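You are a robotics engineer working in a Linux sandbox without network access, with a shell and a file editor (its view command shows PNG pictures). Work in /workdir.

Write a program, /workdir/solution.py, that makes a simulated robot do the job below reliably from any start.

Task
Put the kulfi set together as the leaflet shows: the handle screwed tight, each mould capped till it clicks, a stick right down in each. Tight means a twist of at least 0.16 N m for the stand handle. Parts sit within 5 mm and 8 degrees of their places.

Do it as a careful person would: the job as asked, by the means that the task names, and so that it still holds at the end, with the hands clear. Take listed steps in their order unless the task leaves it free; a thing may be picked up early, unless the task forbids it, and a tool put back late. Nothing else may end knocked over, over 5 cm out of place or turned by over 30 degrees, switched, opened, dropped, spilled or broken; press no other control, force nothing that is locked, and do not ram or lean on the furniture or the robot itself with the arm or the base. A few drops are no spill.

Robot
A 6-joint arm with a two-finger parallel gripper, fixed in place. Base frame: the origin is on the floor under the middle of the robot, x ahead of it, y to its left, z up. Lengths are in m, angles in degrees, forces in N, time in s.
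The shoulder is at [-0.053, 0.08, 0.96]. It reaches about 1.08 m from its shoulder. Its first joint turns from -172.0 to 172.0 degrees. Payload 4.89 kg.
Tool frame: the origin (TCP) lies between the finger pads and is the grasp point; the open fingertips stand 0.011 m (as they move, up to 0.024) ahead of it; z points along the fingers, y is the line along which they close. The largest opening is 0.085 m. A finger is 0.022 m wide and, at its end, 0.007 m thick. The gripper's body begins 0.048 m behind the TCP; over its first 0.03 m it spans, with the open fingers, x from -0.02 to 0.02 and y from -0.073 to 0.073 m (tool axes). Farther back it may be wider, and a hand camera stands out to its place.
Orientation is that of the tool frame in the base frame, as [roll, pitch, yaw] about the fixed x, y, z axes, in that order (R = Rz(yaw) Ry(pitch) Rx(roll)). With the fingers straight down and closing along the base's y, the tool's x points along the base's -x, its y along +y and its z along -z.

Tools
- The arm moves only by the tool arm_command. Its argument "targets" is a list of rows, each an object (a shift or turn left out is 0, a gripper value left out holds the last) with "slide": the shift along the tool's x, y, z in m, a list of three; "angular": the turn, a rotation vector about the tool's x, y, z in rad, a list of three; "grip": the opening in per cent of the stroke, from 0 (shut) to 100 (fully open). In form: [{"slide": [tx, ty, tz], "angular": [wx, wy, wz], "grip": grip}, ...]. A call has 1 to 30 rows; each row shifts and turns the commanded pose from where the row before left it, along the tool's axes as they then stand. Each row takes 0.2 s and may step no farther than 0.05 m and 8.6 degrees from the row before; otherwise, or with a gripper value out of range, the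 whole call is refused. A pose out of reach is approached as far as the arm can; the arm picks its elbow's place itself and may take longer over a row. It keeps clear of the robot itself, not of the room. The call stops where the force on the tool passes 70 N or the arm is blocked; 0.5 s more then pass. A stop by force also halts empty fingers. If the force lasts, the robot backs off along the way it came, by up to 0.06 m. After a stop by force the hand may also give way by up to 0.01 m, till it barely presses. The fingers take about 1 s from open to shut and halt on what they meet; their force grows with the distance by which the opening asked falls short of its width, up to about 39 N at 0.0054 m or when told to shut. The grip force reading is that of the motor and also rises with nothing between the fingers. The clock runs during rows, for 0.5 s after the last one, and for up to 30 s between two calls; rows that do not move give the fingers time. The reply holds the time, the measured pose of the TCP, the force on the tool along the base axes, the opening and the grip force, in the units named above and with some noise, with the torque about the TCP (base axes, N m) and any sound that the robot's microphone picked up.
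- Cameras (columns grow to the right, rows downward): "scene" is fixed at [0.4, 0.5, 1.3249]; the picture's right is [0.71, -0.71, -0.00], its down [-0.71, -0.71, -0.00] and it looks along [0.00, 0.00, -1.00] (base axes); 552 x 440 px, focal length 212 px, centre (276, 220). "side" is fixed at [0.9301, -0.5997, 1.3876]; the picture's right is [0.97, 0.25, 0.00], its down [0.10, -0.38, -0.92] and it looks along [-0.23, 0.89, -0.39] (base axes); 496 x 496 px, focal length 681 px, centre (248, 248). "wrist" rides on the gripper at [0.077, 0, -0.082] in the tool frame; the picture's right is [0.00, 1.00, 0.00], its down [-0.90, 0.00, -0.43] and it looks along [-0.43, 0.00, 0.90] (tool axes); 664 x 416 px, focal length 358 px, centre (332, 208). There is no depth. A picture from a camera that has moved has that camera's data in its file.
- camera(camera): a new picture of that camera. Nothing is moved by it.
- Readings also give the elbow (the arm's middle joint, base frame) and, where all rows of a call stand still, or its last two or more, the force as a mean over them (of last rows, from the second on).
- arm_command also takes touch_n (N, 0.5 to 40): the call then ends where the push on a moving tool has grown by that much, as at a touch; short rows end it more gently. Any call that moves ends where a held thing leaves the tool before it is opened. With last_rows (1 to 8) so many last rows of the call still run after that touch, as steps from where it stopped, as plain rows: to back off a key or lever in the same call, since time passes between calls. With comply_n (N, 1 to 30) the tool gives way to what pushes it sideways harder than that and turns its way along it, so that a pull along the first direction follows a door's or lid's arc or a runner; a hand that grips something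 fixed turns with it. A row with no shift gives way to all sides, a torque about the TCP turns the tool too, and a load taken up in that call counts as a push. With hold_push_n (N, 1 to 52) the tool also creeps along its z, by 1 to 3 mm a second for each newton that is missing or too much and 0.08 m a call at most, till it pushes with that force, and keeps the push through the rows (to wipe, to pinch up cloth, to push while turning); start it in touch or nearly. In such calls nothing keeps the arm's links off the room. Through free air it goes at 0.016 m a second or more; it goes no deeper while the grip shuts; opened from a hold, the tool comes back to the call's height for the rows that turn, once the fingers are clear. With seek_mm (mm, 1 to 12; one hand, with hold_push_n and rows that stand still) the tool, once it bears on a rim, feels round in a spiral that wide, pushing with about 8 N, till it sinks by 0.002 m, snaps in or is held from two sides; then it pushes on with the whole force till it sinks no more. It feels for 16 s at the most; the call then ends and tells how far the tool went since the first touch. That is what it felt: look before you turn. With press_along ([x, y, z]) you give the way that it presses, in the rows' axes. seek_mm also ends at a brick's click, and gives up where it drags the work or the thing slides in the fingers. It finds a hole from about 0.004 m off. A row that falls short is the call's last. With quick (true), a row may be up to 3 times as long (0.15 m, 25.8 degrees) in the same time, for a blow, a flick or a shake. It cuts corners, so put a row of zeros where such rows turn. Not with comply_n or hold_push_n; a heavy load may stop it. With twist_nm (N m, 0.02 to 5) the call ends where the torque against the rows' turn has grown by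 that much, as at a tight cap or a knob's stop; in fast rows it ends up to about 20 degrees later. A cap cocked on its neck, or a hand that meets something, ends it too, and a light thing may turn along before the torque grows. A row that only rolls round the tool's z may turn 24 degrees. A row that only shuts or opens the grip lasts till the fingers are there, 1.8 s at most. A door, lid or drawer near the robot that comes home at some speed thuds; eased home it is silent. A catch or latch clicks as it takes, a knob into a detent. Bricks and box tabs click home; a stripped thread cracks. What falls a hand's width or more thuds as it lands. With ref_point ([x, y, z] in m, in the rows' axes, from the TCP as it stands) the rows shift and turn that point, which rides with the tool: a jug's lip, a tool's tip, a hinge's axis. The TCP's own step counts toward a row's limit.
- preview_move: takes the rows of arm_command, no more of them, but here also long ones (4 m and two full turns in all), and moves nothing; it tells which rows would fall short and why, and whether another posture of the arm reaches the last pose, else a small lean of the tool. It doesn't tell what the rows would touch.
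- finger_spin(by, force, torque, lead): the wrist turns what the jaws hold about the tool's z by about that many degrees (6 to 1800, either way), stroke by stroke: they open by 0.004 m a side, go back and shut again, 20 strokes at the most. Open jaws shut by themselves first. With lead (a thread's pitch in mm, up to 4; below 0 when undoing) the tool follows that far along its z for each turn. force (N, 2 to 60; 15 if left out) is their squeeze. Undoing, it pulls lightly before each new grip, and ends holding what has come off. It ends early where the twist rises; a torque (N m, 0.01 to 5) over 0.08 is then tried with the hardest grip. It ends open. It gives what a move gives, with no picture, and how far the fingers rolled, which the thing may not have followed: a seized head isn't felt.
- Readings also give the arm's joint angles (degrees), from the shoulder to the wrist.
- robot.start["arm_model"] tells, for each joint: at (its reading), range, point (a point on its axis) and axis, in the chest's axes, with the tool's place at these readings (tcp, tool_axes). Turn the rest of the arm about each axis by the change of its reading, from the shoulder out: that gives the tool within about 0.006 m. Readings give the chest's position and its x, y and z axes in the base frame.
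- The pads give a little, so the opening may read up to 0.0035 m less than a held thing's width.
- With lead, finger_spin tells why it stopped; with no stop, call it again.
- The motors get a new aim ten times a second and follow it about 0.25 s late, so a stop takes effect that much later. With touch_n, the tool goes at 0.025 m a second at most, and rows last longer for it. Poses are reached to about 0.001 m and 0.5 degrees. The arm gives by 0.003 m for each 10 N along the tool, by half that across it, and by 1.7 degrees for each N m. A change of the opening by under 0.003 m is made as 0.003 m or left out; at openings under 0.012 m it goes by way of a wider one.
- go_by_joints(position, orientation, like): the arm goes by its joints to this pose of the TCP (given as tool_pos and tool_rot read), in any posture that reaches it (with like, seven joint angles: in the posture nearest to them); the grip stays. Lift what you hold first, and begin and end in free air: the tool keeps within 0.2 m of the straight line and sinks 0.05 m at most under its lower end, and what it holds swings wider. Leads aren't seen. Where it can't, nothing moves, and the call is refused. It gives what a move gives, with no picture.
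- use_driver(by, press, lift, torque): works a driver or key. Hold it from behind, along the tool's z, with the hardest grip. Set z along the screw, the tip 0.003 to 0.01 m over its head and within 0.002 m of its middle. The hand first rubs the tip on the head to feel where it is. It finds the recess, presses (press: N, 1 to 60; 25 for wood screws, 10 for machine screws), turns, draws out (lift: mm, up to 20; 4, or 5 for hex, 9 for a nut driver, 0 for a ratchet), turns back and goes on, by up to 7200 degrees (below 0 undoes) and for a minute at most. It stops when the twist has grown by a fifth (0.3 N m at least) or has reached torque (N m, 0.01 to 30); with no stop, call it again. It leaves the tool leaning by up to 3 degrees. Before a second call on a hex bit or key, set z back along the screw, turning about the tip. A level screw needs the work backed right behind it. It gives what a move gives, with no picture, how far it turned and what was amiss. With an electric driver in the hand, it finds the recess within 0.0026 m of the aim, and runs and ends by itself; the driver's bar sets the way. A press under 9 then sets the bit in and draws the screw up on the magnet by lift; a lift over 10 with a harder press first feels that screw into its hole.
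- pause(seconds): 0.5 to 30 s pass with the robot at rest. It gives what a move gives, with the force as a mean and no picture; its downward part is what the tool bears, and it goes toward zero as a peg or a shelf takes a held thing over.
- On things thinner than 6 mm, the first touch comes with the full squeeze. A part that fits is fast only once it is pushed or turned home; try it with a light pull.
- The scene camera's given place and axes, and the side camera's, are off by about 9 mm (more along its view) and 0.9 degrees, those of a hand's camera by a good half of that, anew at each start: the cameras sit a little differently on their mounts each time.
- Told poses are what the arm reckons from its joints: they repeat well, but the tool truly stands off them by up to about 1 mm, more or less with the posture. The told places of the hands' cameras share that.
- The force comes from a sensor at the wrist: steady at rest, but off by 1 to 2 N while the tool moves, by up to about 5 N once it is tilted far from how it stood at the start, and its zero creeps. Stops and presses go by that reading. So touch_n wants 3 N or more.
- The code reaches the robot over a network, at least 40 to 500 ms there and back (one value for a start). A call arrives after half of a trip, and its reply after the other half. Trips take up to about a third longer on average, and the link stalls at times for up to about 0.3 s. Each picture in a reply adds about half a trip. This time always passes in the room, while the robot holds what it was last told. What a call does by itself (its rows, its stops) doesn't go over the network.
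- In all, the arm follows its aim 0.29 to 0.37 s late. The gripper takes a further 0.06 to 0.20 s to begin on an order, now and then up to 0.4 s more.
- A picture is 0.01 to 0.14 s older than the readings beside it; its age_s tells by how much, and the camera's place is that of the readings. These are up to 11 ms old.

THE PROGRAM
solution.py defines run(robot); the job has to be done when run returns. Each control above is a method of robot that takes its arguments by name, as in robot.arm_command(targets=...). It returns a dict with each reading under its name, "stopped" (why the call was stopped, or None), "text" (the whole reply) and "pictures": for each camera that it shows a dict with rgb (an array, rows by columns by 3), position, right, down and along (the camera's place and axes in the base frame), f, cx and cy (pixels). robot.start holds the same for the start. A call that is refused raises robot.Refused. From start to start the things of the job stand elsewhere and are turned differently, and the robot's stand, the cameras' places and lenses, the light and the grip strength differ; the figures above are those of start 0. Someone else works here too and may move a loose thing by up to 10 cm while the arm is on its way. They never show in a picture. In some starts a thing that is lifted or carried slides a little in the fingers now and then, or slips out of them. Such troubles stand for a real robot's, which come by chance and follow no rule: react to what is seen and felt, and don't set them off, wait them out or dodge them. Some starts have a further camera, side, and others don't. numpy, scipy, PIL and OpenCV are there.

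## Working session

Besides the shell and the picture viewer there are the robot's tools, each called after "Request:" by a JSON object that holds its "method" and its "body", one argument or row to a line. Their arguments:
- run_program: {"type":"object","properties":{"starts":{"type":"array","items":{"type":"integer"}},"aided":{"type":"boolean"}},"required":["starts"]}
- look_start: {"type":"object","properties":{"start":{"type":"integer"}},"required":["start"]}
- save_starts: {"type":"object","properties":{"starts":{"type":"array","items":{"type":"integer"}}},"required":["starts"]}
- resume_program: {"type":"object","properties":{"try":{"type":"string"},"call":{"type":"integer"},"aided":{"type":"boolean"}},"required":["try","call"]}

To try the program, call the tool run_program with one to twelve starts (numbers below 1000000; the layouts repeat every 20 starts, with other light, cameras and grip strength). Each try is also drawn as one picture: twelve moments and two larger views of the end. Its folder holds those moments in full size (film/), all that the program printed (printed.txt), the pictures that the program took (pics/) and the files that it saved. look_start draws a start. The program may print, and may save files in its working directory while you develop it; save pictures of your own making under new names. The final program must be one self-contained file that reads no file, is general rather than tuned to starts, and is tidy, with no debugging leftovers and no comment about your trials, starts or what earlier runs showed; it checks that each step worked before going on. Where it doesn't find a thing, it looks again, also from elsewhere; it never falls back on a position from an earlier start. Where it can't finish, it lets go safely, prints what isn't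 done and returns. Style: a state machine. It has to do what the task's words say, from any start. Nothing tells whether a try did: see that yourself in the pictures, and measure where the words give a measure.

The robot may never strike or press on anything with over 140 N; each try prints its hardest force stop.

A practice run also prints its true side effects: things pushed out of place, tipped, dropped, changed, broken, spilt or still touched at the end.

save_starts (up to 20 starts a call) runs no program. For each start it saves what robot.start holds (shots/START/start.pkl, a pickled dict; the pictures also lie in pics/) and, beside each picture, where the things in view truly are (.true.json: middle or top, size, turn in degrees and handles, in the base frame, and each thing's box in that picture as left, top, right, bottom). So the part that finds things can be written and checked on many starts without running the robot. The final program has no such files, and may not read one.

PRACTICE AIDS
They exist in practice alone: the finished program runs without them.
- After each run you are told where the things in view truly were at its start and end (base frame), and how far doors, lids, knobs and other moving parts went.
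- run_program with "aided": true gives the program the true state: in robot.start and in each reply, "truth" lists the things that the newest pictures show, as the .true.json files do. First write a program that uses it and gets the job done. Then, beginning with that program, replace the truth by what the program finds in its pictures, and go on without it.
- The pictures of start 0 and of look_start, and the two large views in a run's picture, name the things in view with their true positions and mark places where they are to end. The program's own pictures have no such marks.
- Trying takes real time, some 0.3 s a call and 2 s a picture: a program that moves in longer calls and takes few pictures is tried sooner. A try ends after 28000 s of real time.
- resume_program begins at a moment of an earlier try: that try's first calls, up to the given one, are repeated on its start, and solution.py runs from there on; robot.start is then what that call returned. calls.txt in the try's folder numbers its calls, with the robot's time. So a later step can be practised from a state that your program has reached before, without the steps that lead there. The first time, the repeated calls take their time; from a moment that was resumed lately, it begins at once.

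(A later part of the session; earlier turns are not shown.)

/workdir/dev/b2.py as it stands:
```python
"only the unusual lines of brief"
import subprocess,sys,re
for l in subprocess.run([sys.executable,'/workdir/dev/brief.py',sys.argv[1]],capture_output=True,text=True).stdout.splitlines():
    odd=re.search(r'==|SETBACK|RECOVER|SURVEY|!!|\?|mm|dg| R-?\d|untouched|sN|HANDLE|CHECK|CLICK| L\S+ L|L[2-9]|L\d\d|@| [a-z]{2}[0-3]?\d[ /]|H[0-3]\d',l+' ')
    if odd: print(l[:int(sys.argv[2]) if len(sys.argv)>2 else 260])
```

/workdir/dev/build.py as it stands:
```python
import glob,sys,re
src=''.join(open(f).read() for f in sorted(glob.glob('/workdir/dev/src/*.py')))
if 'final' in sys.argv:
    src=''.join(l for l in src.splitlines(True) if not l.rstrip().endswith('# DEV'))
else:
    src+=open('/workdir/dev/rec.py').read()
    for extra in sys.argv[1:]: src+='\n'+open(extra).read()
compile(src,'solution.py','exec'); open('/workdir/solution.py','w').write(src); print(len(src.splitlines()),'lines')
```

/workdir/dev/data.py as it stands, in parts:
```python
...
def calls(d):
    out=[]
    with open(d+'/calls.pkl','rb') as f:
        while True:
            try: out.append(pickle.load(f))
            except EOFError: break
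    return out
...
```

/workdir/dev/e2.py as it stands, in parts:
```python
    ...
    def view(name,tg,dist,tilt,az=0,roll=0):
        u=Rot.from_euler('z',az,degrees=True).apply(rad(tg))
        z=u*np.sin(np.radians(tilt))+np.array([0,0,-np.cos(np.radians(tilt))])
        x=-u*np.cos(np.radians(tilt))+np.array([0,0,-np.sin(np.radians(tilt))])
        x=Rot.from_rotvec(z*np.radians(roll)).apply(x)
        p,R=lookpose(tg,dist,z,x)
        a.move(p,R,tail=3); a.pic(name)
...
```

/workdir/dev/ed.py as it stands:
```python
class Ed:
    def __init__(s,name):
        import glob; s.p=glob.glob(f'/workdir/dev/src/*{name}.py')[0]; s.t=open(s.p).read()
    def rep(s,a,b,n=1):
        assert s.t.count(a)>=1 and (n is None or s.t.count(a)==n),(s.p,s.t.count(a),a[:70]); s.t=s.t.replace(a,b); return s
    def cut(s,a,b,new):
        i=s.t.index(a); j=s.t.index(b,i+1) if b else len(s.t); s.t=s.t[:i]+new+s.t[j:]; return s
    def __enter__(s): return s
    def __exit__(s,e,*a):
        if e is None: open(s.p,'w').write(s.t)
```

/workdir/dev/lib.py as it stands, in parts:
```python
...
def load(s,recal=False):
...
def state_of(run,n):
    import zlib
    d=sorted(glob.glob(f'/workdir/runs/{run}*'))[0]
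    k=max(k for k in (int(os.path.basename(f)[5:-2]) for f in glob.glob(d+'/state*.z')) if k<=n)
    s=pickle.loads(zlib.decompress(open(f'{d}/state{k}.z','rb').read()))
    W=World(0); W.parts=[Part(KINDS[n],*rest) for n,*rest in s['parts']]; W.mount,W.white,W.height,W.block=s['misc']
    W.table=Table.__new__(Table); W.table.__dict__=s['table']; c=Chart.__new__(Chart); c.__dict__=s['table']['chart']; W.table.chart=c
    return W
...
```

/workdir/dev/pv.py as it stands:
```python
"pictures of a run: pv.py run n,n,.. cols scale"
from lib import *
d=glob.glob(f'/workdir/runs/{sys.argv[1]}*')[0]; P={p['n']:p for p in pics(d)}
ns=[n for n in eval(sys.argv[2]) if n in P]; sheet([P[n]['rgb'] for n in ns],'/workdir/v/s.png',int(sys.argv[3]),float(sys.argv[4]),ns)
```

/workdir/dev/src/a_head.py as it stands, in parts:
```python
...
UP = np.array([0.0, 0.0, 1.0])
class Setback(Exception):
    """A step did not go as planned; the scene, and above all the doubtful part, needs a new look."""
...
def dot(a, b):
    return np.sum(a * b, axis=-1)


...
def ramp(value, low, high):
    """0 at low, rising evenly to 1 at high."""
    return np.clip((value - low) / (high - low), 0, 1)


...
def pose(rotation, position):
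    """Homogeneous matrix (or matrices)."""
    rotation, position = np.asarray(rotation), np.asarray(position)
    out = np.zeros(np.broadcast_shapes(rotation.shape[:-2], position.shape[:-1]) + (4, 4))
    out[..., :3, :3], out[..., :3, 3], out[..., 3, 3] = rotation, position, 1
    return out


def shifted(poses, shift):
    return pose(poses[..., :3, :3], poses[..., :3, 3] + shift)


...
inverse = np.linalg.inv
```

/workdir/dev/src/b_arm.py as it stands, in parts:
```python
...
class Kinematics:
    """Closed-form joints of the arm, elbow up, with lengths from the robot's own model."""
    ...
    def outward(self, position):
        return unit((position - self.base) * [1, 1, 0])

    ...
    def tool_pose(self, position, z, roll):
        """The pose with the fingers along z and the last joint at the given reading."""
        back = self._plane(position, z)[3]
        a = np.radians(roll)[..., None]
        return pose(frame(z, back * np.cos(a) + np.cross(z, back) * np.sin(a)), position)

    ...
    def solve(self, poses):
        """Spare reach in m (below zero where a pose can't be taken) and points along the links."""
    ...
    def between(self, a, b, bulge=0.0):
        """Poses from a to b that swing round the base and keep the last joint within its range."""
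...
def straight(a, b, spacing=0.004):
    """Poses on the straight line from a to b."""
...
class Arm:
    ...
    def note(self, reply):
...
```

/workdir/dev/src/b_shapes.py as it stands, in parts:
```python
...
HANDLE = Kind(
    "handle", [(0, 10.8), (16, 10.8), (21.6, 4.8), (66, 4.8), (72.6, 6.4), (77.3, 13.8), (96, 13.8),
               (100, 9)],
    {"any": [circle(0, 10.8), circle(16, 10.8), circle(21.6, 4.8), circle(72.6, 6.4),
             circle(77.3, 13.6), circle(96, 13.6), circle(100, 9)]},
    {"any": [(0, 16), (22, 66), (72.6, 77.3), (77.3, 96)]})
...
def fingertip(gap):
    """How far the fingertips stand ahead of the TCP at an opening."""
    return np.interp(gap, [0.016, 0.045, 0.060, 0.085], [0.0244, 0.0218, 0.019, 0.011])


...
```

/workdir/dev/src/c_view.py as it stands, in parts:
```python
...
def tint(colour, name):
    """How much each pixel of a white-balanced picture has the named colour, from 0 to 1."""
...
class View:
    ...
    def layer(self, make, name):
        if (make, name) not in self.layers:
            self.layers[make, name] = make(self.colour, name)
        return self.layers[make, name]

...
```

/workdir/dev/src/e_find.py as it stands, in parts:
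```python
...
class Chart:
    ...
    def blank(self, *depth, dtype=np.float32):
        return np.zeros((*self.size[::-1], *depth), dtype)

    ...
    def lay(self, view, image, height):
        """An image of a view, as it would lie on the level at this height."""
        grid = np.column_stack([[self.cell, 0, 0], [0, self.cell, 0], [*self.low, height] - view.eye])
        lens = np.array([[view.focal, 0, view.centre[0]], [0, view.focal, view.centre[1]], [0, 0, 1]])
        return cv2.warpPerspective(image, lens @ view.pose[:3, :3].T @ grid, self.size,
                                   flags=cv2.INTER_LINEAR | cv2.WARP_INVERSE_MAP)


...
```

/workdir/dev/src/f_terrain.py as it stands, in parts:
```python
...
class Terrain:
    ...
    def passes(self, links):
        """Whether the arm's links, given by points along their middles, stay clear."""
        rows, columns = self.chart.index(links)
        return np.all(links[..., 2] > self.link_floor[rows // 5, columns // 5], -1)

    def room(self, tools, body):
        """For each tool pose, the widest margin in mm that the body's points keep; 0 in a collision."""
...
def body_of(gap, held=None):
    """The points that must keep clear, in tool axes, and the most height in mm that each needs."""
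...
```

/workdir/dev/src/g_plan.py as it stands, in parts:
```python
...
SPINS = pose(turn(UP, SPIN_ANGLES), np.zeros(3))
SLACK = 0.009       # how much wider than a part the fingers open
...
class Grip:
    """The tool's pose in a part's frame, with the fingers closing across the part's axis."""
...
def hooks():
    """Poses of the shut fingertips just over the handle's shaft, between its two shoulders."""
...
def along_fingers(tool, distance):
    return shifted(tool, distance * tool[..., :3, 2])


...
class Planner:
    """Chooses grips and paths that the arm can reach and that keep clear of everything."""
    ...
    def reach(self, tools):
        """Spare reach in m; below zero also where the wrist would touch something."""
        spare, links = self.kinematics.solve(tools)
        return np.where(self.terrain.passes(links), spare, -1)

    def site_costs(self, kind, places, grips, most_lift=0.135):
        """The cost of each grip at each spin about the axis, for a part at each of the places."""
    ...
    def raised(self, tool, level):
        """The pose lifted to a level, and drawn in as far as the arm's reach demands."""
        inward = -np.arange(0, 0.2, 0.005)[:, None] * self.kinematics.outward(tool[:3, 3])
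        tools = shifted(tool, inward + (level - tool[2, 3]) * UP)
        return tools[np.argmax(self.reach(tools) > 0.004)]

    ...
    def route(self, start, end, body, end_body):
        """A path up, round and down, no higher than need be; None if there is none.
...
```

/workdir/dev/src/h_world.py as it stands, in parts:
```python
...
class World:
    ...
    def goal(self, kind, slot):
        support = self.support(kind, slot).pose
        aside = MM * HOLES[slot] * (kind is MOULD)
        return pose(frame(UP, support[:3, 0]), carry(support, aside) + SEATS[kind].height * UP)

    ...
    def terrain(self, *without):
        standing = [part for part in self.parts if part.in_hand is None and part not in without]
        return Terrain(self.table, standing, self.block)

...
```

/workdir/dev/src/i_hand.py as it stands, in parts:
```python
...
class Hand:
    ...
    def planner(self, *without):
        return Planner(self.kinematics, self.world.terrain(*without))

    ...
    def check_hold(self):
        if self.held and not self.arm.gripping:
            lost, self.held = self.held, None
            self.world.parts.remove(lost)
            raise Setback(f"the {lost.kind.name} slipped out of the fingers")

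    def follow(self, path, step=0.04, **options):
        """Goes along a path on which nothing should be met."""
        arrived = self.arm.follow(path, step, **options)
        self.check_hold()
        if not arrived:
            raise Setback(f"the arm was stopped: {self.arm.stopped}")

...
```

```bash
cd /workdir/dev; python b2.py 017 220; tail -32 /workdir/runs/017_start166/log.txt | cut -c1-200
```

```text
== 017_start161
0 SURVEY h0.7587 [stand 1:26] pl4/3 [plate 1:25] [handle 1:24@93] [mould 6:28,28,27,25,24,13@84] [cap 6:20,19,18,18,17,16] [stick 6:21,18,17,17,16,16]
67 HANDLE ha58/3 c9.6 sN w28 p105 t12>17 ha56 ha54 H56 L1.4
89 HANDLE ha51 c2.5 s0 w10 p60 t28>60 ha43 ha43 H47 pl76 L-0.2 ha53
434 CHECK st73/2 st73/2
== 017_start163
0 SURVEY h0.7602 [stand 1:29] pl3/3 [plate 1:28] [handle 1:18@83] [mould 6:31,30,29,29,27,11@84] [cap 6:25,24,24,23,22,21] [stick 6:25,25,20,16,16,15]
45 PLATE pl66 c2.0 s0 w32 p20 t14>20 pl76 pl70 !!59:topped in row 3: the held thing left the tool; the commanded pose is now the measured one  <SETBACK the plate slipped out of the fingers>
59 RECOVER [plate 1:30]
90 HANDLE ha50 c3.4 s0 w10 p50 t31>50 ha50 ha55 H58 pl64 L-0.3 ha57
426 CHECK
== 017_start164
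0 SURVEY h0.7603 [stand 1:27] pl4 [plate 1:35] [handle 1:23] [mould 6:33,32,32,29,25,16@85] [cap 6:25,22,21,21,20,19] [stick 6:20,20,20,17,15,12]
63 HANDLE c0.8 s0 w28 p0 t0>0 ha57 ha58 H58 pl78 L-0.0 ha61
251 CAP c0.8 s0 w16 p0 t0>0 ca73 ca66 H56 mo82 L6.4 snap0 L-0.8 ca68
400 CHECK
== 017_start166
0 SURVEY h0.7602 [stand 1:23] pl3/3 [plate 1:31] [handle 1:10@88] [mould 6:26,25,24,24,22,17@84] [cap 6:18,17,17,17,17,16] [stick 6:21,19,18,18,14,14,0]
61 HANDLE ha41/3 c4.7 s0 w10 p75 t17>75 ha46 ha42 H50 ? L-1.1 ha57
83 TIGHTEN <SETBACK no free path was found>
83 RECOVER <SETBACK no free path was found>
83 RECOVER <SETBACK no free path was found>
83 RECOVER <SETBACK no free path was found>
83 RECOVER <SETBACK no free path was found>
83 RECOVER <SETBACK no free path was found>
83 RECOVER <SETBACK no free path was found>
83 RECOVER <SETBACK no free path was found>
== 017_start167
0 SURVEY h0.7606 [stand 1:23] pl3 [plate 1:31] [handle 1:12@87] [mould 6:28,27,26,25,24,9@83] [cap 6:24,21,17,17,16,15] [stick 6:18,17,16,13,12,10]
45 PLATE c1.4 s0 w32 p10 t10>10 pl71 pl69 H64/3mm st78 L-0.4 pl67
62 HANDLE ha45/2 c4.4 s0 w10 p75 t12>75 ha44/2 ha38 H48 ? L-0.7 ha57
414 CHECK st70/2
== 017_start169
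0 SURVEY h0.7597 [stand 1:21] pl4/4 [plate 1:26] [handle 1:10@88] [mould 6:27,26,25,24,23,21] [cap 6:21,20,17,17,17,16] [stick 6:23,19,19,15,13,6]
68 HANDLE ha40 c2.8 s0 w10 p50 t38>50 ha45 ha47 H56 pl67 L0.5 ha55
404 CHECK
   # refit handle None 1 0.4229681393969173 [-0.032  0.12   0.149] [ 0.269  0.161 -0.012]
74 arm_command 1  [0.3431, 0.8327, 0.7967] j6 -17.0 F [-0.1, 0.4, 0.8] Mz 0.02 g 0.0099 42.8 t 147.4  
75 arm_command 3  [0.3433, 0.8327, 0.8217] j6 -17.0 F [-0.6, -0.4, -1.2] Mz -0.03 g 0.0099 43.0 t 148.9  
76 arm_command 4  [0.3432, 0.8327, 0.9093] j6 -17.0 F [0.2, 0.3, -0.9] Mz 0.0 g 0.0099 43.2 t 150.7  
77 arm_command 22  [0.4777, 0.6418, 0.9087] j6 150.5 F [-0.1, 1.2, 1.4] Mz 0.1 g 0.0099 43.2 t 155.9  
78 camera 
   # held handle [0.493 0.496 0.497] [-0.328 -0.102  0.074] [-0.125 -0.254  0.01 ]
   # refit plate 0 1 None [0. 0. 0.] [0. 0. 0.]
   # offer [0. 0. 0.]
79 arm_command 2  [0.4774, 0.6421, 0.8954] j6 150.4 F [-0.2, 0.7, 1.5] Mz 0.07 g 0.0099 43.5 t 157.7  
80 arm_command 6 {'touch_n': 5.0} [0.4768, 0.6418, 0.8806] j6 150.6 F [-0.5, 1.7, 2.6] Mz 0.1 g 0.0099 42.8 t 159.5 stopped in row 6: the force on the tool changed by as much as was asked; the command
   # lowered handle 5.0 True [-0.475 -0.085 -1.1  ]
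81 arm_command 1  [0.4768, 0.6418, 0.8806] j6 150.6 F [-0.7, 1.5, 2.1] Mz 0.04 g 0.0195 0.0 t 160.9  
82 arm_command 4  [0.4812, 0.5984, 0.8918] j6 145.4 F [0.0, 0.8, 2.1] Mz 0.09 g 0.0195 0.0 t 162.7  
83 camera 
   # refit handle 0 1 0.5652831498051747 [ 0.12  -0.434 -0.108] [-0.024 -0.034  0.   ]
   # STATE TIGHTEN
   # SETBACK no free path was found
   # STATE RECOVER
   # SETBACK no free path was found
   # STATE RECOVER
   # SETBACK no free path was found
   # STATE RECOVER
   # SETBACK no free path was found
   # STATE RECOVER
   # SETBACK no free path was found
   # STATE RECOVER
   # SETBACK no free path was found
   # STATE RECOVER
   # SETBACK no free path was found
   # STATE RECOVER
   # SETBACK no free path was found
```

```bash
cd /workdir/dev; export OMP_NUM_THREADS=1 OPENBLAS_NUM_THREADS=1
cat > t32.py <<'E'
from lib import *
import zlib
W=state_of('017_start166',83); s=pickle.loads(zlib.decompress(open('/workdir/runs/017_start166/state83.z','rb').read()))
C=calls('/workdir/runs/017_start166'); K=Kinematics(C[0][2]); P=Planner(K,W.terrain()); a=s['arm'][0]; body=body_of(.0195)
print(a, K.limits, C[82][2]['joint angles'])
for dz in np.arange(0,.2,.015):
    t=shifted(a,dz*UP); r=P.raised(a,a[2,3]+dz); sp,l=K.solve(t); print(round(dz,3),sp,P.terrain.passes(l),P.terrain.room(t[None],body),(r-t)[:3,3],P.reach(r))
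E
python t32.py
```

```text
[[-0.027  0.995 -0.099  0.481]
 [ 0.251  0.103  0.963  0.598]
 [ 0.968  0.001 -0.252  0.892]
 [ 0.     0.     0.     1.   ]] [[-170.  170.]
 [ -95.  112.]
 [   2.  164.]
 [ -66.  273.]
 [-170.  170.]
 [-175.  175.]] [25.9, 51.1, 0.0, 103.4, 207.4, 24.6, 145.4]
0.0 -1.0 True [15.] [0. 0. 0.] -1.0
0.015 -1.0 True [15.] [0. 0. 0.] -1.0
0.03 -1.0 True [15.] [0. 0. 0.] -1.0
0.045 -1.0 True [15.] [0. 0. 0.] -1.0
0.06 -1.0 True [15.] [0. 0. 0.] -1.0
0.075 -1.0 True [15.] [0. 0. 0.] -1.0
0.09 -1.0 True [15.] [0. 0. 0.] -1.0
0.105 -1.0 True [15.] [0. 0. 0.] -1.0
0.12 -1.0 True [15.] [0. 0. 0.] -1.0
0.135 -1.0 True [15.] [0. 0. 0.] -1.0
0.15 -1.0 True [15.] [0. 0. 0.] -1.0
0.165 -1.0 True [15.] [0. 0. 0.] -1.0
0.18 -1.0 True [15.] [0. 0. 0.] -1.0
0.195 -1.0 True [15.] [0. 0. 0.] -1.0
```

```bash
cd /workdir/dev; export OMP_NUM_THREADS=1 OPENBLAS_NUM_THREADS=1
cat > e41.py <<'E'
from ed import Ed
with Ed('arm') as e:
    e.rep('''        inside &= (abs(joints[..., 4] - 90) < 62) & (joints[..., 2] < 145)
''','''        inside &= (abs(joints[..., 4] - 90) < 72) & (joints[..., 2] < 145)
        spare = np.minimum(self.upper + self.fore - span,     # a nearly straight wrist has none either
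                           ramp(abs(joints[..., 4] - 90), 62, 57) * 0.03)
''')
    e.rep("np.where(inside, self.upper + self.fore - span, -1.0), links","np.where(inside, spare, -1.0), links")
    e.rep('''    def set_gap(self, gap):''','''    def by_joints(self, target):
        """Goes to a pose in a posture like the one that the arm had at the start."""
        orientation = Rotation.from_matrix(target[:3, :3]).as_euler("xyz", degrees=True)
        self.note(self.robot.go_by_joints(position=target[:3, 3].tolist(), orientation=orientation.tolist(),
                                          like=list(self.robot.start["joint angles"])))
        self.aim = self.pose

    def set_gap(self, gap):''')
with Ed('hand') as e:
    e.cut('''    def go(self, tool, gap=None):''','''        for leg in legs:''','''    def route(self, tool, gap):
        if self.world.table is None:
            return [self.kinematics.between(self.arm.aim, tool)]
        body = body_of(self.arm.gap, self.held)
        return self.planner().route(self.arm.aim, tool, body, body if gap is None else body_of(gap))

    def go_home(self):
        """Rises clear of everything and takes a pose from which any other can be reached."""
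        here, level = self.arm.aim, self.world.height + 0.33
        if self.world.table and here[2, 3] < level:
            self.arm.follow(straight(here, self.planner().raised(here, level)), 0.02)
        place = (self.kinematics.base + 0.55 * self.kinematics.outward(here[:3, 3])) * [1, 1, 0]
        self.arm.by_joints(self.kinematics.tool_pose(place + level * UP, -UP, np.array(0.0)))
        self.check_hold()

    def go(self, tool, gap=None):
        """Takes the hand to a pose through free air, to arrive with the given opening."""
        legs = self.route(tool, gap)
        if legs is None:
            LOG("home")  # DEV
            self.go_home()
            legs = self.route(tool, gap)
        if legs is None:
            raise Setback("no free path was found")
''')
with Ed('job') as e:
    e.cut('''            here = self.arm.aim[:3, 3]
''','''        except (Setback, self.hand.robot.Refused) as trouble:
            print(f"while''','''            self.hand.go_home()
''')
E
python e41.py && python build.py; python t32.py | tail -14 | head -4; echo /workdir/runs/017_start166/state83.z > resume.txt; python - <<'E'
import pickle
s=pickle.load(open('/workdir/shots/0/start.pkl','rb')); print(s['joint angles'], [k for k in s])
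E
```

```text
1999 lines
0.0 0.0 True [15.] [0. 0. 0.] 0.0
0.015 0.0 True [15.] [0. 0. 0.] 0.0
0.03 0.0 True [15.] [0. 0. 0.] 0.0
0.045 0.0 True [15.] [0. 0. 0.] 0.0
[54.6, 9.6, 0.0, 98.2, 107.7, 90.0, 54.7] ['stopped', 'text', 'time', 'tool_pos', 'tool_rot', 'wrist_force', 'moment', 'finger_gap', 'grasp_force', 'joint angles', 'elbow', 'chest position', 'chest axes', 'pictures', 'arm_model']
```

Request:
{"method": "run_program", "body": {
  "starts": [166,170,172,174,175,177,179],
  "aided": true
}}

```text
start 166: the simulator could not run this start; take another

start 170: the program ran to its end; ended at 1115 s after 472 calls; force stops 0; side effects: none; picture: runs/018_start170/film.png
truly, at the start (base frame, m): kulfi stand middle [0.474, 0.617, 0.796], turned 109.0 degrees; mould plate middle [0.123, 0.888, 0.787], turned -154.0 degrees; kulfi mould middle [0.652, 0.299, 0.805], turned -48.0 degrees; bamboo stick middle [0.185, 0.694, 0.83], turned -44.0 degrees; kulfi mould middle [0.705, 0.347, 0.805], turned -48.0 degrees; bamboo stick middle [0.213, 0.722, 0.83], turned -44.0 degrees; kulfi mould middle [0.759, 0.395, 0.805], turned -48.0 degrees; bamboo stick middle [0.241, 0.751, 0.83], turned -44.0 degrees; kulfi mould middle [0.721, 0.232, 0.805], turned 114.0 degrees; bamboo stick middle [0.212, 0.667, 0.83], turned -44.0 degrees; kulfi mould middle [0.755, 0.292, 0.805], turned -48.0 degrees; bamboo stick middle [0.24, 0.696, 0.83], turned -44.0 degrees; kulfi mould middle [0.83, 0.352, 0.805], turned 173.0 degrees; bamboo stick middle [0.268, 0.724, 0.83], turned -44.0 degrees; stand handle middle [0.354, 0.777, 0.778], turned -42.0 degrees; mould cap middle [0.553, 0.409, 0.779], turned -48.0 degrees
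truly, at the end (base frame, m): kulfi stand middle [0.475, 0.617, 0.796], turned 109.0 degrees; mould plate middle [0.475, 0.617, 0.811], turned -72.0 degrees; kulfi mould middle [0.539, 0.604, 0.804], turned 70.0 degrees; bamboo stick middle [0.429, 0.569, 0.833], turned -60.0 degrees; kulfi mould middle [0.518, 0.666, 0.804], turned -119.0 degrees; bamboo stick middle [0.495, 0.553, 0.833], turned -50.0 degrees; kulfi mould middle [0.453, 0.679, 0.804], turned -96.0 degrees; bamboo stick middle [0.409, 0.63, 0.833], turned -73.0 degrees; kulfi mould middle [0.429, 0.569, 0.804], turned 153.0 degrees; bamboo stick middle [0.539, 0.604, 0.833], turned -108.0 degrees; kulfi mould middle [0.409, 0.63, 0.804], turned -37.0 degrees; bamboo stick middle [0.454, 0.679, 0.833], turned -41.0 degrees; kulfi mould middle [0.495, 0.554, 0.804], turned -137.0 degrees; bamboo stick middle [0.518, 0.666, 0.833], turned -143.0 degrees; stand handle middle [0.475, 0.617, 0.87], turned -142.0 degrees; mould cap middle [0.539, 0.604, 0.845], turned -38.0 degrees
plate: the plate slipped out of the fingers
cap: the cap slipped out of the fingers
stick: the stick slipped out of the fingers
The kulfi set is put together.

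start 172: the program ran to its end; ended at 1081 s after 518 calls; force stops 0; side effects: none; picture: runs/018_start172/film.png
truly, at the start (base frame, m): kulfi stand middle [0.421, 0.739, 0.796], turned 45.0 degrees; mould plate middle [0.073, 0.944, 0.786], turned 167.0 degrees; kulfi mould middle [0.581, 0.362, 0.805], turned 31.0 degrees; bamboo stick middle [0.177, 0.79, 0.83], turned -47.0 degrees; kulfi mould middle [0.641, 0.448, 0.805], turned -45.0 degrees; bamboo stick middle [0.206, 0.817, 0.83], turned -47.0 degrees; kulfi mould middle [0.703, 0.522, 0.805], turned 39.0 degrees; bamboo stick middle [0.236, 0.844, 0.83], turned -47.0 degrees; kulfi mould middle [0.683, 0.275, 0.776], turned 34.0 degrees; bamboo stick middle [0.203, 0.762, 0.83], turned -47.0 degrees; kulfi mould middle [0.765, 0.36, 0.776], turned -156.0 degrees; bamboo stick middle [0.232, 0.789, 0.83], turned -47.0 degrees; kulfi mould middle [0.759, 0.478, 0.805], turned -53.0 degrees; bamboo stick middle [0.261, 0.816, 0.83], turned -47.0 degrees; stand handle middle [0.273, 0.9, 0.781], turned -76.0 degrees; mould cap middle [0.468, 0.485, 0.779], turned -110.0 degrees
truly, at the end (base frame, m): kulfi stand middle [0.422, 0.74, 0.796], turned 45.0 degrees; mould plate middle [0.421, 0.739, 0.811], turned 105.0 degrees; kulfi mould middle [0.486, 0.723, 0.804], turned 110.0 degrees; bamboo stick middle [0.375, 0.691, 0.833], turned -61.0 degrees; kulfi mould middle [0.405, 0.803, 0.804], turned 68.0 degrees; bamboo stick middle [0.439, 0.674, 0.833], turned -58.0 degrees; kulfi mould middle [0.467, 0.786, 0.804], turned 116.0 degrees; bamboo stick middle [0.485, 0.723, 0.833], turned -91.0 degrees; kulfi mould middle [0.357, 0.757, 0.804], turned 170.0 degrees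; bamboo stick middle [0.358, 0.757, 0.833], turned -115.0 degrees; kulfi mould middle [0.439, 0.674, 0.804], turned -114.0 degrees; bamboo stick middle [0.404, 0.803, 0.833], turned -39.0 degrees; kulfi mould middle [0.375, 0.692, 0.804], turned -24.0 degrees; bamboo stick middle [0.467, 0.786, 0.834], turned -53.0 degrees; stand handle middle [0.422, 0.74, 0.87], turned -44.0 degrees; mould cap middle [0.486, 0.723, 0.845], turned -125.0 degrees
cap: the cap is not where it was
cap: no grip on the cap was found
The kulfi set is put together.

start 174: the simulator could not run this start; take another

start 175: the program ran to its end; ended at 969 s after 456 calls; force stops 0; side effects: none; picture: runs/018_start175/film.png
truly, at the start (base frame, m): kulfi stand middle [0.57, 0.613, 0.796], turned 46.0 degrees; mould plate middle [0.263, 0.935, 0.785], turned -138.0 degrees; kulfi mould middle [0.733, 0.308, 0.805], turned -48.0 degrees; bamboo stick middle [0.33, 0.734, 0.83], turned -46.0 degrees; kulfi mould middle [0.787, 0.356, 0.805], turned -48.0 degrees; bamboo stick middle [0.358, 0.762, 0.83], turned -46.0 degrees; kulfi mould middle [0.859, 0.433, 0.805], turned 143.0 degrees; bamboo stick middle [0.387, 0.79, 0.83], turned -46.0 degrees; kulfi mould middle [0.79, 0.222, 0.805], turned -176.0 degrees; bamboo stick middle [0.356, 0.707, 0.83], turned -46.0 degrees; kulfi mould middle [0.871, 0.306, 0.805], turned 17.0 degrees; bamboo stick middle [0.385, 0.735, 0.83], turned -46.0 degrees; kulfi mould middle [0.968, 0.377, 0.776], turned -84.0 degrees; bamboo stick middle [0.413, 0.763, 0.83], turned -46.0 degrees; stand handle middle [0.485, 0.783, 0.776], turned -8.0 degrees; mould cap middle [0.599, 0.391, 0.777], turned 139.0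 degrees
truly, at the end (base frame, m): kulfi stand middle [0.57, 0.613, 0.796], turned 45.0 degrees; mould plate middle [0.57, 0.613, 0.811], turned 166.0 degrees; kulfi mould middle [0.633, 0.598, 0.804], turned 59.0 degrees; bamboo stick middle [0.524, 0.566, 0.833], turned -66.0 degrees; kulfi mould middle [0.615, 0.66, 0.804], turned -58.0 degrees; bamboo stick middle [0.586, 0.55, 0.833], turned -47.0 degrees; kulfi mould middle [0.551, 0.676, 0.804], turned 82.0 degrees; bamboo stick middle [0.505, 0.628, 0.833], turned -54.0 degrees; kulfi mould middle [0.587, 0.55, 0.804], turned -137.0 degrees; bamboo stick middle [0.632, 0.598, 0.833], turned -118.0 degrees; kulfi mould middle [0.505, 0.628, 0.804], turned 54.0 degrees; bamboo stick middle [0.551, 0.675, 0.834], turned -40.0 degrees; kulfi mould middle [0.524, 0.566, 0.804], turned -119.0 degrees; bamboo stick middle [0.614, 0.659, 0.834], turned -63.0 degrees; stand handle middle [0.57, 0.613, 0.87], turned 118.0 degrees; mould cap middle [0.633, 0.598, 0.845], turned 120.0 degrees
The kulfi set is put together.

start 177: the program ran to its end; ended at 1036 s after 485 calls; force stops 0; side effects: none; picture: runs/018_start177/film.png
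truly, at the start (base frame, m): kulfi stand middle [0.54, 0.635, 0.796], turned 31.0 degrees; mould plate middle [0.267, 0.849, 0.787], turned -150.0 degrees; kulfi mould middle [0.656, 0.276, 0.805], turned -30.0 degrees; bamboo stick middle [0.301, 0.674, 0.83], turned -45.0 degrees; kulfi mould middle [0.725, 0.348, 0.805], turned 54.0 degrees; bamboo stick middle [0.329, 0.702, 0.83], turned -45.0 degrees; kulfi mould middle [0.804, 0.428, 0.805], turned 154.0 degrees; bamboo stick middle [0.357, 0.731, 0.83], turned -45.0 degrees; kulfi mould middle [0.771, 0.216, 0.797], turned -123.0 degrees; bamboo stick middle [0.328, 0.647, 0.83], turned -45.0 degrees; kulfi mould middle [0.797, 0.314, 0.805], turned 65.0 degrees; bamboo stick middle [0.356, 0.676, 0.83], turned -45.0 degrees; kulfi mould middle [0.872, 0.418, 0.776], turned 142.0 degrees; bamboo stick middle [0.384, 0.704, 0.83], turned -45.0 degrees; stand handle middle [0.455, 0.79, 0.778], turned 72.0 degrees; mould cap middle [0.575, 0.419, 0.779], turned 125.0 degrees
truly, at the end (base frame, m): kulfi stand middle [0.54, 0.635, 0.796], turned 31.0 degrees; mould plate middle [0.54, 0.635, 0.811], turned 151.0 degrees; kulfi mould middle [0.596, 0.603, 0.804], turned 65.0 degrees; bamboo stick middle [0.482, 0.601, 0.833], turned -61.0 degrees; kulfi mould middle [0.538, 0.7, 0.804], turned -10.0 degrees; bamboo stick middle [0.54, 0.568, 0.833], turned -46.0 degrees; kulfi mould middle [0.595, 0.668, 0.804], turned -161.0 degrees; bamboo stick middle [0.595, 0.603, 0.834], turned -89.0 degrees; kulfi mould middle [0.54, 0.568, 0.804], turned -66.0 degrees; bamboo stick middle [0.483, 0.667, 0.833], turned -138.0 degrees; kulfi mould middle [0.483, 0.666, 0.804], turned 141.0 degrees; bamboo stick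 middle [0.537, 0.699, 0.833], turned -51.0 degrees; kulfi mould middle [0.483, 0.602, 0.804], turned 89.0 degrees; bamboo stick middle [0.595, 0.668, 0.833], turned -56.0 degrees; stand handle middle [0.54, 0.635, 0.87], turned -26.0 degrees; mould cap middle [0.596, 0.603, 0.845], turned 125.0 degrees
plate: the plate slipped out of the fingers
cap: the cap is not where it was
stick: the stick slipped out of the fingers
The kulfi set is put together.

start 179: the simulator could not run this start; take another
```

```bash
cd /workdir/dev; ls -d /workdir/runs/018*; for s in 166 174 179; do ls /workdir/runs/018_start$s 2>/dev/null | head -5; tail -4 /workdir/runs/018_start$s/log.txt 2>/dev/null| cut -c1-200; done; python b2.py 018 220
```

```text
/workdir/runs/018_start166
/workdir/runs/018_start170
/workdir/runs/018_start172
/workdir/runs/018_start174
/workdir/runs/018_start175
/workdir/runs/018_start177
/workdir/runs/018_start179
calls.pkl
log.txt
pics
printed.txt
solution.py
   # search plate 1 [(0.31, 0, array([0.122, 0.925, 0.787]))]
   # search handle 1 [(0.12, 88, array([0.345, 0.838, 0.781]))]
   # search mould 6 [(0.27, 0, array([0.639, 0.349, 0.806])), (0.25, 0, array([0.713, 0.38 , 0.806])), (0.24, 0, array([0.74 , 0.477, 0.805])), (0.23, 0, array([0.78 , 0.41 , 0.806])), (0.22, 0, array
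   # search cap 6 [(0.18, 2, array([0.624, 0.464, 0.78 ])), (0.17, 1, array([0.556, 0.387, 0.78 ])), (0.17, 1, array([0.521, 0.465, 0.78 ])), (0.17, 2, array([0.572, 0.516, 0.78 ])), (0.16, 2, array([
calls.pkl
log.txt
pics
printed.txt
solution.py
   # refit plate None 1 0.668825646311308 [-0.064 -0.181 -0.369] [-0.07  -0.015 -0.008]
68 arm_command 11 {'touch_n': 4} [0.1536, 0.9001, 0.8093] j6 15.2 F [1.0, -0.5, 0.3] Mz 0.04 g 0.0409 0.0 t 116.6  
   # reached plate [-0.094 -0.257  0.601]
69 camera 
calls.pkl
log.txt
pics
printed.txt
solution.py
42 camera 
43 arm_command 12  [0.4388, 0.6087, 0.8956] j6 -78.4 F [-0.1, 0.0, 0.2] Mz -0.01 g 0.0 26.2 t 86.2  
44 arm_command 2  [0.4389, 0.6087, 0.8956] j6 -78.3 F [-0.3, -0.2, 0.3] Mz -0.02 g 0.0 25.4 t 87.4  
45 camera 
== 018_start166
0 SURVEY h0.7600 [stand 1:25] pl4/4 [plate 1:31] [handle 1:12@88] [mould 6:27,25,24,23,22,15@84] [cap 6:18,17,17,17,16,16]
== 018_start170
0 SURVEY h0.7607 [stand 1:29] pl4/2 [plate 1:32] [handle 1:24@81] [mould 6:35,34,33,32,30,28] [cap 6:25,23,23,22,22,21] [stick 6:25,23,20,12,11,11]
45 PLATE pl74 c1.3 s0 w32 p10 t2>10 pl73 pl69 !!59:topped in row 3: the held thing left the tool; the commanded pose is now the measured one  <SETBACK the plate slipped out of the fingers>
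59 RECOVER [plate 1:33]
89 HANDLE ha53 c3.4 s0 w10 p70 t13>70 ha56 ha53 H45/4mm pl72 L0.5 ha49
239 CAP c0.8 s1 w16 p0 t0>0 ca75 ca68 !!246:topped in row 3: the held thing left the tool; the commanded pose is now the measured one  <SETBACK the cap slipped out of the fingers>
246 RECOVER ca27/3 ca21/3 ca22/4 ca22/3 [cap 1:25]
352 STICK c1.2 s0 w7 p0 t0>0 st56 st57 !!361:topped in row 4: the held thing left the tool; the commanded pose is now the measured one  <SETBACK the stick slipped out of the fingers>
361 RECOVER st35/3 [stick 1:16]
462 CHECK
== 018_start172
0 SURVEY h0.7588 [stand 1:17] pl3 [plate 1:20] [handle 1:16@88] [mould 6:13,12,11,9,7@85,6@85] [cap 6:11@157,11,11,11,9@161,8] [stick 6:20,16,14,9,9,7]
69 HANDLE ha41/4 c8.7 sN w28 p105 t17>17 ha39 ha32 H55/8mm/4dg L-2.5
91 HANDLE ha41 c2.7 s0 w10 p50 t37>50 ha45/2 ha37 H45 pl60 L6.4 L0.9 ha50
237 CAP ca59/3 ca48 c18.7 sN w49 p150 t10>60 ca25 <SETBACK the cap is not where it was>
251 RECOVER ca22/3 ca20/2 [cap 1:12]
360 CAP ca63 c0.8 s0 w16 p0 t0>0 ca66 ca48 H53/2mm mo61 L1.2 snap26 ca53
386 CAP ca63 <SETBACK no grip on the cap was found>
392 RECOVER [cap 1:12]
509 CHECK
== 018_start174
0 SURVEY h0.7606 [stand 1:17] pl3/5 [plate 1:27] [handle 1:3@88] [mould 6:19,17,17,16,16,16] [cap 6:16,16,15,15,15,14] [stick 6:21,19,17,15,13,10]
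45 PLATE c1.3 s0 w32 p5 t5>5 pl69 pl71 !!54:ed in row 4: the held thing left the tool; the commanded pose is now the measured one thud <SETBACK the plate slipped out of the fingers>
54 RECOVER [plate 1:28]
== 018_start175
0 SURVEY h0.7609 [stand 1:15] pl3 [plate 1:19] [handle 1:4@95] [mould 6:9,9,8,8,8,3@83] [cap 6:15,12,11,11,11,10] [stick 6:16,12,11,10,6,5]
68 HANDLE ha40/2 c3.4 s0 w10 p55 t41>55 ha39 ha44 H42 pl68 L0.2 ha45
107 MOULD mo54 c10.5 sN w42 p115 t31>31 mo38 mo42 H44 L-1.5
215 MOULD c1.9 s0 w42 p0 t1>0 mo67 mo64 H71/2mm pl53 L0.2 mo65/2
446 CHECK
== 018_start177
0 SURVEY h0.7615 [stand 1:24] pl3/4 [plate 1:29] [handle 1:15@82] [mould 6:22,22,21,19,17,5@84] [cap 6:17,16,16,16,16,15] [stick 6:20,17,17,17,15,14]
45 PLATE c1.2 s0 w32 p0 t0>0 pl69 pl68 !!54:topped in row 4: the held thing left the tool; the commanded pose is now the measured one  <SETBACK the plate slipped out of the fingers>
54 RECOVER [plate 1:32]
79 HANDLE ha41 c2.6 s0 w10 p50 t32>50 ha41 ha42 H57 pl66 L-0.7 ha56
116 MOULD mo58/2 c9.1 sN w42 p95 t10>11 mo57 mo55 H49 L-0.6
236 CAP c0.8 s1 w16 p0 t2>0 ca70 ca6/5 <SETBACK the cap is not where it was>
243 RECOVER ca23/6 ca20/3 ca33/3 ca21/3 ca20/4 [cap 1:21]
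289 CAP c0.8 s0 w16 p0 t1>0 ca70 ca54 H51/3mm mo75 L0.5 snap18 ca61
396 STICK c0.8 s0 w7 p0 t0>0 st57 st54 H72 ca62 L2.2 st63
427 STICK c0.8 s5 w7 p0 t0>0 st61 st59 !!435:topped in row 4: the held thing left the tool; the commanded pose is now the measured one  <SETBACK the stick slipped out of the fingers>
435 RECOVER [stick 1:15]
475 CHECK
== 018_start179
0 SURVEY h0.7603 [stand 1:25] pl4/4 [plate 1:30] [handle 1:15@82] [mould 6:29,27,26,25,24,24] [cap 6:24,20,18,18,17,17] [stick 6:24,20,20,15,14,13]
```

```bash
cd /workdir/dev; free -m; cat /sys/fs/cgroup/memory.max /sys/fs/cgroup/memory.peak /sys/fs/cgroup/memory.events 2>/dev/null; dmesg 2>/dev/null | tail -5; ls -la --time-style=full-iso /workdir/runs/018_start{166,174,179}/ | cut -c24-; cat /workdir/runs/018_start{166,174,179}/printed.txt; ls -la --time-style=full-iso /workdir/runs/018_start*/{solution.py,log.txt} | cut -c24-
```

```text
               total        used        free      shared  buff/cache   available
Mem:            3984         363        3160          13         687        3621
Swap:              0           0           0
166/:

nt    4096 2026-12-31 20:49:35.113884883 +0000 .
nt    4096 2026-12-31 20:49:34.073884839 +0000 ..
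nt    4096 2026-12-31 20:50:28.473887133 +0000 .link
nt 5356818 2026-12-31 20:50:28.889887151 +0000 calls.pkl
nt    3062 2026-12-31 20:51:42.669890263 +0000 log.txt
nt    4096 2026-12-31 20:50:28.470857154 +0000 pics
nt       0 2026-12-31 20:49:34.408859696 +0000 printed.txt
nt   98387 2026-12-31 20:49:33.955026191 +0000 solution.py

174/:

nt    4096 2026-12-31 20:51:36.341889996 +0000 .
nt    4096 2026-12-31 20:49:34.073884839 +0000 ..
nt    4096 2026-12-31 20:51:44.173890326 +0000 .link
nt 7235082 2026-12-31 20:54:31.689897392 +0000 calls.pkl
nt    6790 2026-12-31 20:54:26.189897160 +0000 log.txt
nt    4096 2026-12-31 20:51:44.169741368 +0000 pics
nt      44 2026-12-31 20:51:23.417889451 +0000 printed.txt
nt   98387 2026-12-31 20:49:17.505117565 +0000 solution.py
nt  256009 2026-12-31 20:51:08.261888811 +0000 state45.z
nt  256098 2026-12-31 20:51:23.433889451 +0000 state54.z
nt  256178 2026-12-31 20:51:36.377889997 +0000 state63.z

179/:

nt    4096 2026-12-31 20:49:18.953884201 +0000 .
nt    4096 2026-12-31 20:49:34.073884839 +0000 ..
nt    4096 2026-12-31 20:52:43.789892841 +0000 .link
nt 5929180 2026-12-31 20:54:20.765896931 +0000 calls.pkl
nt    3879 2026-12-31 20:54:14.149896652 +0000 log.txt
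nt    4096 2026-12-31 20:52:41.997892765 +0000 pics
nt       0 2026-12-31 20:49:18.325884175 +0000 printed.txt
nt   98387 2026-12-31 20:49:17.873944709 +0000 solution.py
plate: the plate slipped out of the fingers
t  3062 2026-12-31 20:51:42.669890263 +0000 /workdir/runs/018_start166/log.txt
t 98387 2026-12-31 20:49:33.955026191 +0000 /workdir/runs/018_start166/solution.py
t 60519 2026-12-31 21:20:12.013962360 +0000 /workdir/runs/018_start170/log.txt
t 98387 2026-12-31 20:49:34.082599582 +0000 /workdir/runs/018_start170/solution.py
t 63319 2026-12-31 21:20:18.417962630 +0000 /workdir/runs/018_start172/log.txt
t 98387 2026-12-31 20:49:17.788353538 +0000 /workdir/runs/018_start172/solution.py
t  6790 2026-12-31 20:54:26.189897160 +0000 /workdir/runs/018_start174/log.txt
t 98387 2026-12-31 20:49:17.505117565 +0000 /workdir/runs/018_start174/solution.py
t 56711 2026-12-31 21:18:29.337958029 +0000 /workdir/runs/018_start175/log.txt
t 98387 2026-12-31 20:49:17.363362544 +0000 /workdir/runs/018_start175/solution.py
t 61847 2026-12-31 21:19:28.485960524 +0000 /workdir/runs/018_start177/log.txt
t 98387 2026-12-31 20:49:33.790850494 +0000 /workdir/runs/018_start177/solution.py
t  3879 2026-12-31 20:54:14.149896652 +0000 /workdir/runs/018_start179/log.txt
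t 98387 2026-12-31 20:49:17.873944709 +0000 /workdir/runs/018_start179/solution.py
```

```bash
cd /workdir/dev; export OMP_NUM_THREADS=1 OPENBLAS_NUM_THREADS=1
cat > e42.py <<'E'
from ed import Ed
with Ed('view') as e:
    e.rep('''        if (make, name) not in self.layers:
            self.layers[make, name] = make(self.colour, name)
        return self.layers[make, name]
''','''        """A picture derived from this one; the last two are kept."""
        if (make, name) not in self.layers:
            self.layers = {**dict(list(self.layers.items())[-1:]), (make, name): make(self.colour, name)}
        return self.layers[make, name]
''')
with Ed('terrain') as e:
    e.rep("layers.append((view.eye, clear, detail / np.sqrt(energy + 0.001)[..., None]))","layers.append((view.eye, clear > 0.5, np.float16(detail / np.sqrt(energy + 0.001)[..., None])))")
    e.rep("cv2.blur(dot(detail, detail2), (11, 11))","cv2.blur(dot(np.float32(detail), detail2), (11, 11))")
    e.rep("chart.lay(view, view.layer(tint, \"wood\"), height + self.RACK)","chart.lay(view, tint(view.colour, \"wood\"), height + self.RACK)")
    e.rep("alike, pairs = 0, 0.1\n","alike, pairs = chart.blank(), chart.blank() + 0.1\n")
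    e.rep("alike = alike + clear * clear2 *","alike += (clear & clear2) *")
    e.rep("pairs = pairs + clear * clear2","pairs += clear & clear2")
with Ed('plan') as e:
    e.cut("    def site_costs(","        tilt, slope",'''    def site_costs(self, kind, place, grips, most_lift=0.135):
        """The cost of each grip at each spin about the axis, for a part at a place."""
        tools = place @ SPINS @ np.stack([grip.tool for grip in grips])[:, None]
        lift = min(kind.length + 0.035, most_lift) if place[2, 2] > 0.8 else 0.025
        spare = np.minimum(self.reach(tools), self.reach(shifted(tools, lift * UP)))
''')
    e.cut("            open_gap, usable =","        return costs",'''            open_gap, usable = grip.width + SLACK, np.isfinite(costs[k])
            sunk = along_fingers(tools[k, usable], fingertip(grip.width) - fingertip(open_gap))
            room = self.terrain.room(sunk, body_of(open_gap))
            costs[k, usable] += np.where(room > 0, 6 / np.maximum(room, 1), np.inf)
''')
    e.rep("first = self.site_costs(kind, start[None], grips)[0]","first = self.site_costs(kind, start, grips)")
    e.rep("""        last = self.site_costs(kind, np.stack([end[0] for end in ends]), [grips[k] for k in usable])
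""","")
    e.rep("""        for (end, extra, slot), costs in zip(ends, last):
""","""        for end, extra, slot in ends:
            costs = self.site_costs(kind, end, [grips[k] for k in usable])
""")
    e.rep("first, *lasts = self.site_costs(HANDLE, np.stack([start] + [end for end, _ in ends]), hooks())","first = self.site_costs(HANDLE, start, hooks())")
    e.rep("for (end, extra), last in zip(ends, lasts):","for end, extra in ends:")
    e.rep("costs = first + last + [[hook.cost]","costs = first + self.site_costs(HANDLE, end, hooks()) + [[hook.cost]")
    e.rep("self.site_costs(part.kind, goal[None], [Grip(inverse(part.in_hand), width, 0)])[0, 0]","self.site_costs(part.kind, goal, [Grip(inverse(part.in_hand), width, 0)])[0]")
    e.rep("sites = self.site_costs(kind, np.stack([*stages, *goals]), grips).min(2)","sites = np.stack([self.site_costs(kind, place, grips).min(1) for place in [*stages, *goals]])")
with Ed('job') as e:
    e.rep("site_costs(part.kind, part.pose[None], grips, 0.05)[0]","site_costs(part.kind, part.pose, grips, 0.05)")
E
python e42.py && python build.py; python t33.py; grep -n "site_costs" src/*.py | cut -c1-140
```

```text
2000 lines
start 98 MB now 97 0.4 s
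views 127 MB now 127 0.6 s
cal 201 MB now 173 3.4 s
white 201 MB now 173 3.6 s
(699, 749)
stand 346 MB now 303 6.1 s
plate 346 MB now 327 7.0 s
handle 398 MB now 321 15.4 s
mould 400 MB now 372 18.6 s
cap 400 MB now 375 20.2 s
stick 400 MB now 375 21.5 s
table 407 MB now 380 25.9 s
del 407 MB now 380 26.0 s
terrain 407 MB now 380 26.1 s
onward 407 MB now 381 42.3 s
src/g_plan.py:108:    def site_costs(self, kind, place, grips, most_lift=0.135):
src/g_plan.py:127:        first = self.site_costs(kind, start, grips)
src/g_plan.py:133:            costs = self.site_costs(kind, end, [grips[k] for k in usable])
src/g_plan.py:143:        first = self.site_costs(HANDLE, start, hooks())
src/g_plan.py:150:            costs = first + self.site_costs(HANDLE, end, hooks()) + [[hook.cost] for hook in hooks()] + extra
src/g_plan.py:167:        costs = self.site_costs(part.kind, goal, [Grip(inverse(part.in_hand), width, 0)])[0]
src/g_plan.py:174:        sites = np.stack([self.site_costs(kind, place, grips).min(1) for place in [*stages, *goals]])
src/j_job.py:189:        costs = self.hand.planner(part).site_costs(part.kind, part.pose, grips, 0.05)
```

```bash
cd /workdir/dev; export OMP_NUM_THREADS=1 OPENBLAS_NUM_THREADS=1; grep -n -A14 "STATE CAP" /workdir/runs/018_start172/log.txt | sed -n 1,40p | cut -c1-220; grep "search cap" /workdir/runs/018_start172/log.txt | cut -c1-420; python pv.py 018_start172 '[239,241,245,250,388,390]' 3 0.6
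```

```text
350:   # STATE CAP
351-238 arm_command 2  [0.3745, 0.6924, 0.8963] j6 4.1 F [0.1, 0.2, 0.1] Mz -0.01 g 0.0499 0.1 t 566.5  
352-239 arm_command 11  [0.6405, 0.5496, 0.8956] j6 59.9 F [-0.1, 0.4, 0.0] Mz -0.01 g 0.0499 0.1 t 569.7  
353-240 camera 
354-241 arm_command 17  [0.6364, 0.556, 0.8962] j6 -59.5 F [0.6, -0.1, 0.3] Mz -0.01 g 0.0499 0.0 t 574.7  
355-242 camera 
356-   # refit cap None 2 0.5944899721877767 [-0.458  0.759 -2.482] [ 1.395 15.685  3.413]
357-243 arm_command 3  [0.585, 0.5054, 0.8949] j6 -59.8 F [0.6, 0.1, 0.3] Mz 0.01 g 0.0499 0.1 t 579.6  
358-244 camera 
359-245 arm_command 17  [0.5893, 0.4996, 0.8946] j6 59.6 F [0.2, -0.1, 0.5] Mz -0.01 g 0.0499 0.1 t 584.6  
360-246 arm_command 2  [0.5893, 0.4995, 0.8946] j6 59.5 F [0.2, 0.3, 0.3] Mz -0.01 g 0.0499 0.0 t 585.9  
361-247 camera 
362-   # refit cap None 2 0.4817607811354211 [-0.384 -0.224  1.325] [5.431 4.29  0.752]
363-   # way cap [0.587 0.502 0.77 ] cost 18.681128301162964 slot None width 0.049 pitch 149.99999999999997 tilts [9.527446623982703, 59.999999999999986]
364-248 arm_command 7  [0.5841, 0.5093, 0.8947] j6 102.7 F [0.0, -0.2, 0.0] Mz -0.01 g 0.0499 0.1 t 591.8  
--
391:   # STATE CAP
392-259 arm_command 4  [0.6375, 0.5551, 0.9709] j6 -59.7 F [0.1, -0.3, 0.3] Mz -0.01 g 0.058 0.0 t 609.2  
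393-260 arm_command 4  [0.6378, 0.5547, 0.8924] j6 -59.8 F [0.1, 0.5, 0.4] Mz -0.01 g 0.058 0.0 t 610.9  
394-261 camera 
395-262 arm_command 17  [0.6424, 0.5483, 0.8924] j6 59.7 F [0.1, 0.4, -0.1] Mz -0.01 g 0.058 0.1 t 615.9  
396-263 camera 
397-   # refit cap None 2 0.6465293198119954 [ 0.221 -0.109  0.004] [1.397 0.386 0.   ]
398-264 arm_command 2  [0.6424, 0.5484, 0.902] j6 59.6 F [-0.1, -0.2, -0.1] Mz -0.02 g 0.058 0.1 t 620.8  
399-265 arm_command 5  [0.4917, 0.5692, 0.9028] j6 59.6 F [0.4, -0.5, 0.3] Mz -0.01 g 0.058 0.0 t 622.8  
400-266 camera 
401-267 arm_command 16  [0.4868, 0.5748, 0.9026] j6 -59.7 F [-0.2, -0.3, 0.4] Mz -0.01 g 0.058 0.0 t 627.6  
402-268 arm_command 2  [0.4868, 0.5748, 0.9026] j6 -59.6 F [0.3, -0.2, 0.7] Mz -0.01 g 0.058 0.1 t 628.9  
403-269 camera 
404-   # refit cap None 2 0.6702118487022479 [ 0.414 -0.071  0.091] [-0.12  -0.435 -0.071]
405-   # way cap [0.488 0.571 0.777] cost 1.0366502154123094 slot 2 width 0.016 pitch 4.999999999999992 tilts [10.031930622714222, 4.999999999999992]
--
433:   # STATE CAP
434-289 arm_command 11  [0.6419, 0.548, 0.9168] j6 59.8 F [-0.3, 0.1, 0.0] Mz 0.0 g 0.0252 0.0 t 664.1  
435-290 arm_command 2  [0.6421, 0.5483, 0.8925] j6 59.8 F [-0.1, 0.0, 0.3] Mz 0.0 g 0.0252 0.2 t 665.5  
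436-291 camera 
437-292 arm_command 16  [0.6377, 0.5548, 0.8928] j6 -59.5 F [0.3, 0.2, -0.4] Mz -0.01 g 0.0252 0.1 t 670.2  
438-293 camera 
439-   # refit cap None 2 0.6391327992659217 [-0.109  0.151 -0.011] [ 0.255  0.444 -0.022]
440-   # way cap [0.586 0.603 0.778] cost 0.9518224272088556 slot 3 width 0.016 pitch 4.999999999999919 tilts [7.7880610002106545, 4.999999999999919]
   # search cap 6 [(0.11, 157, array([0.586, 0.501, 0.769])), (0.11, 15, array([0.488, 0.571, 0.776])), (0.11, 3, array([0.466, 0.484, 0.779])), (0.11, 3, array([0.53 , 0.435, 0.779])), (0.09, 161, array([0.637, 0.552, 0.77 ])), (0.08, 4, array([0.586, 0.603, 0.778]))]
   # search cap 1 [(0.12, 3, array([0.587, 0.499, 0.779]))]
   # search cap 1 [(0.12, 3, array([0.638, 0.55 , 0.779]))]Traceback (most recent call last):
  File "/workdir/dev/pv.py", line 4, in <module>
    ns=[n for n in eval(sys.argv[2]) if n in P]; sheet([P[n]['rgb'] for n in ns],'/workdir/v/s.png',int(sys.argv[3]),float(sys.argv[4]),ns)
                                                 ~~~~~^^^^^^^^^^^^^^^^^^^^^^^^^^^^^^^^^^^^^^^^^^^^^^^^^^^^^^^^^^^^^^^^^^^^^^^^^^^^^^^^^^^^^
  File "/workdir/dev/data.py", line 20, in sheet
    w=max(i.width for i in ims); h=max(i.height for i in ims)
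ValueError: max() iterable argument is empty
```

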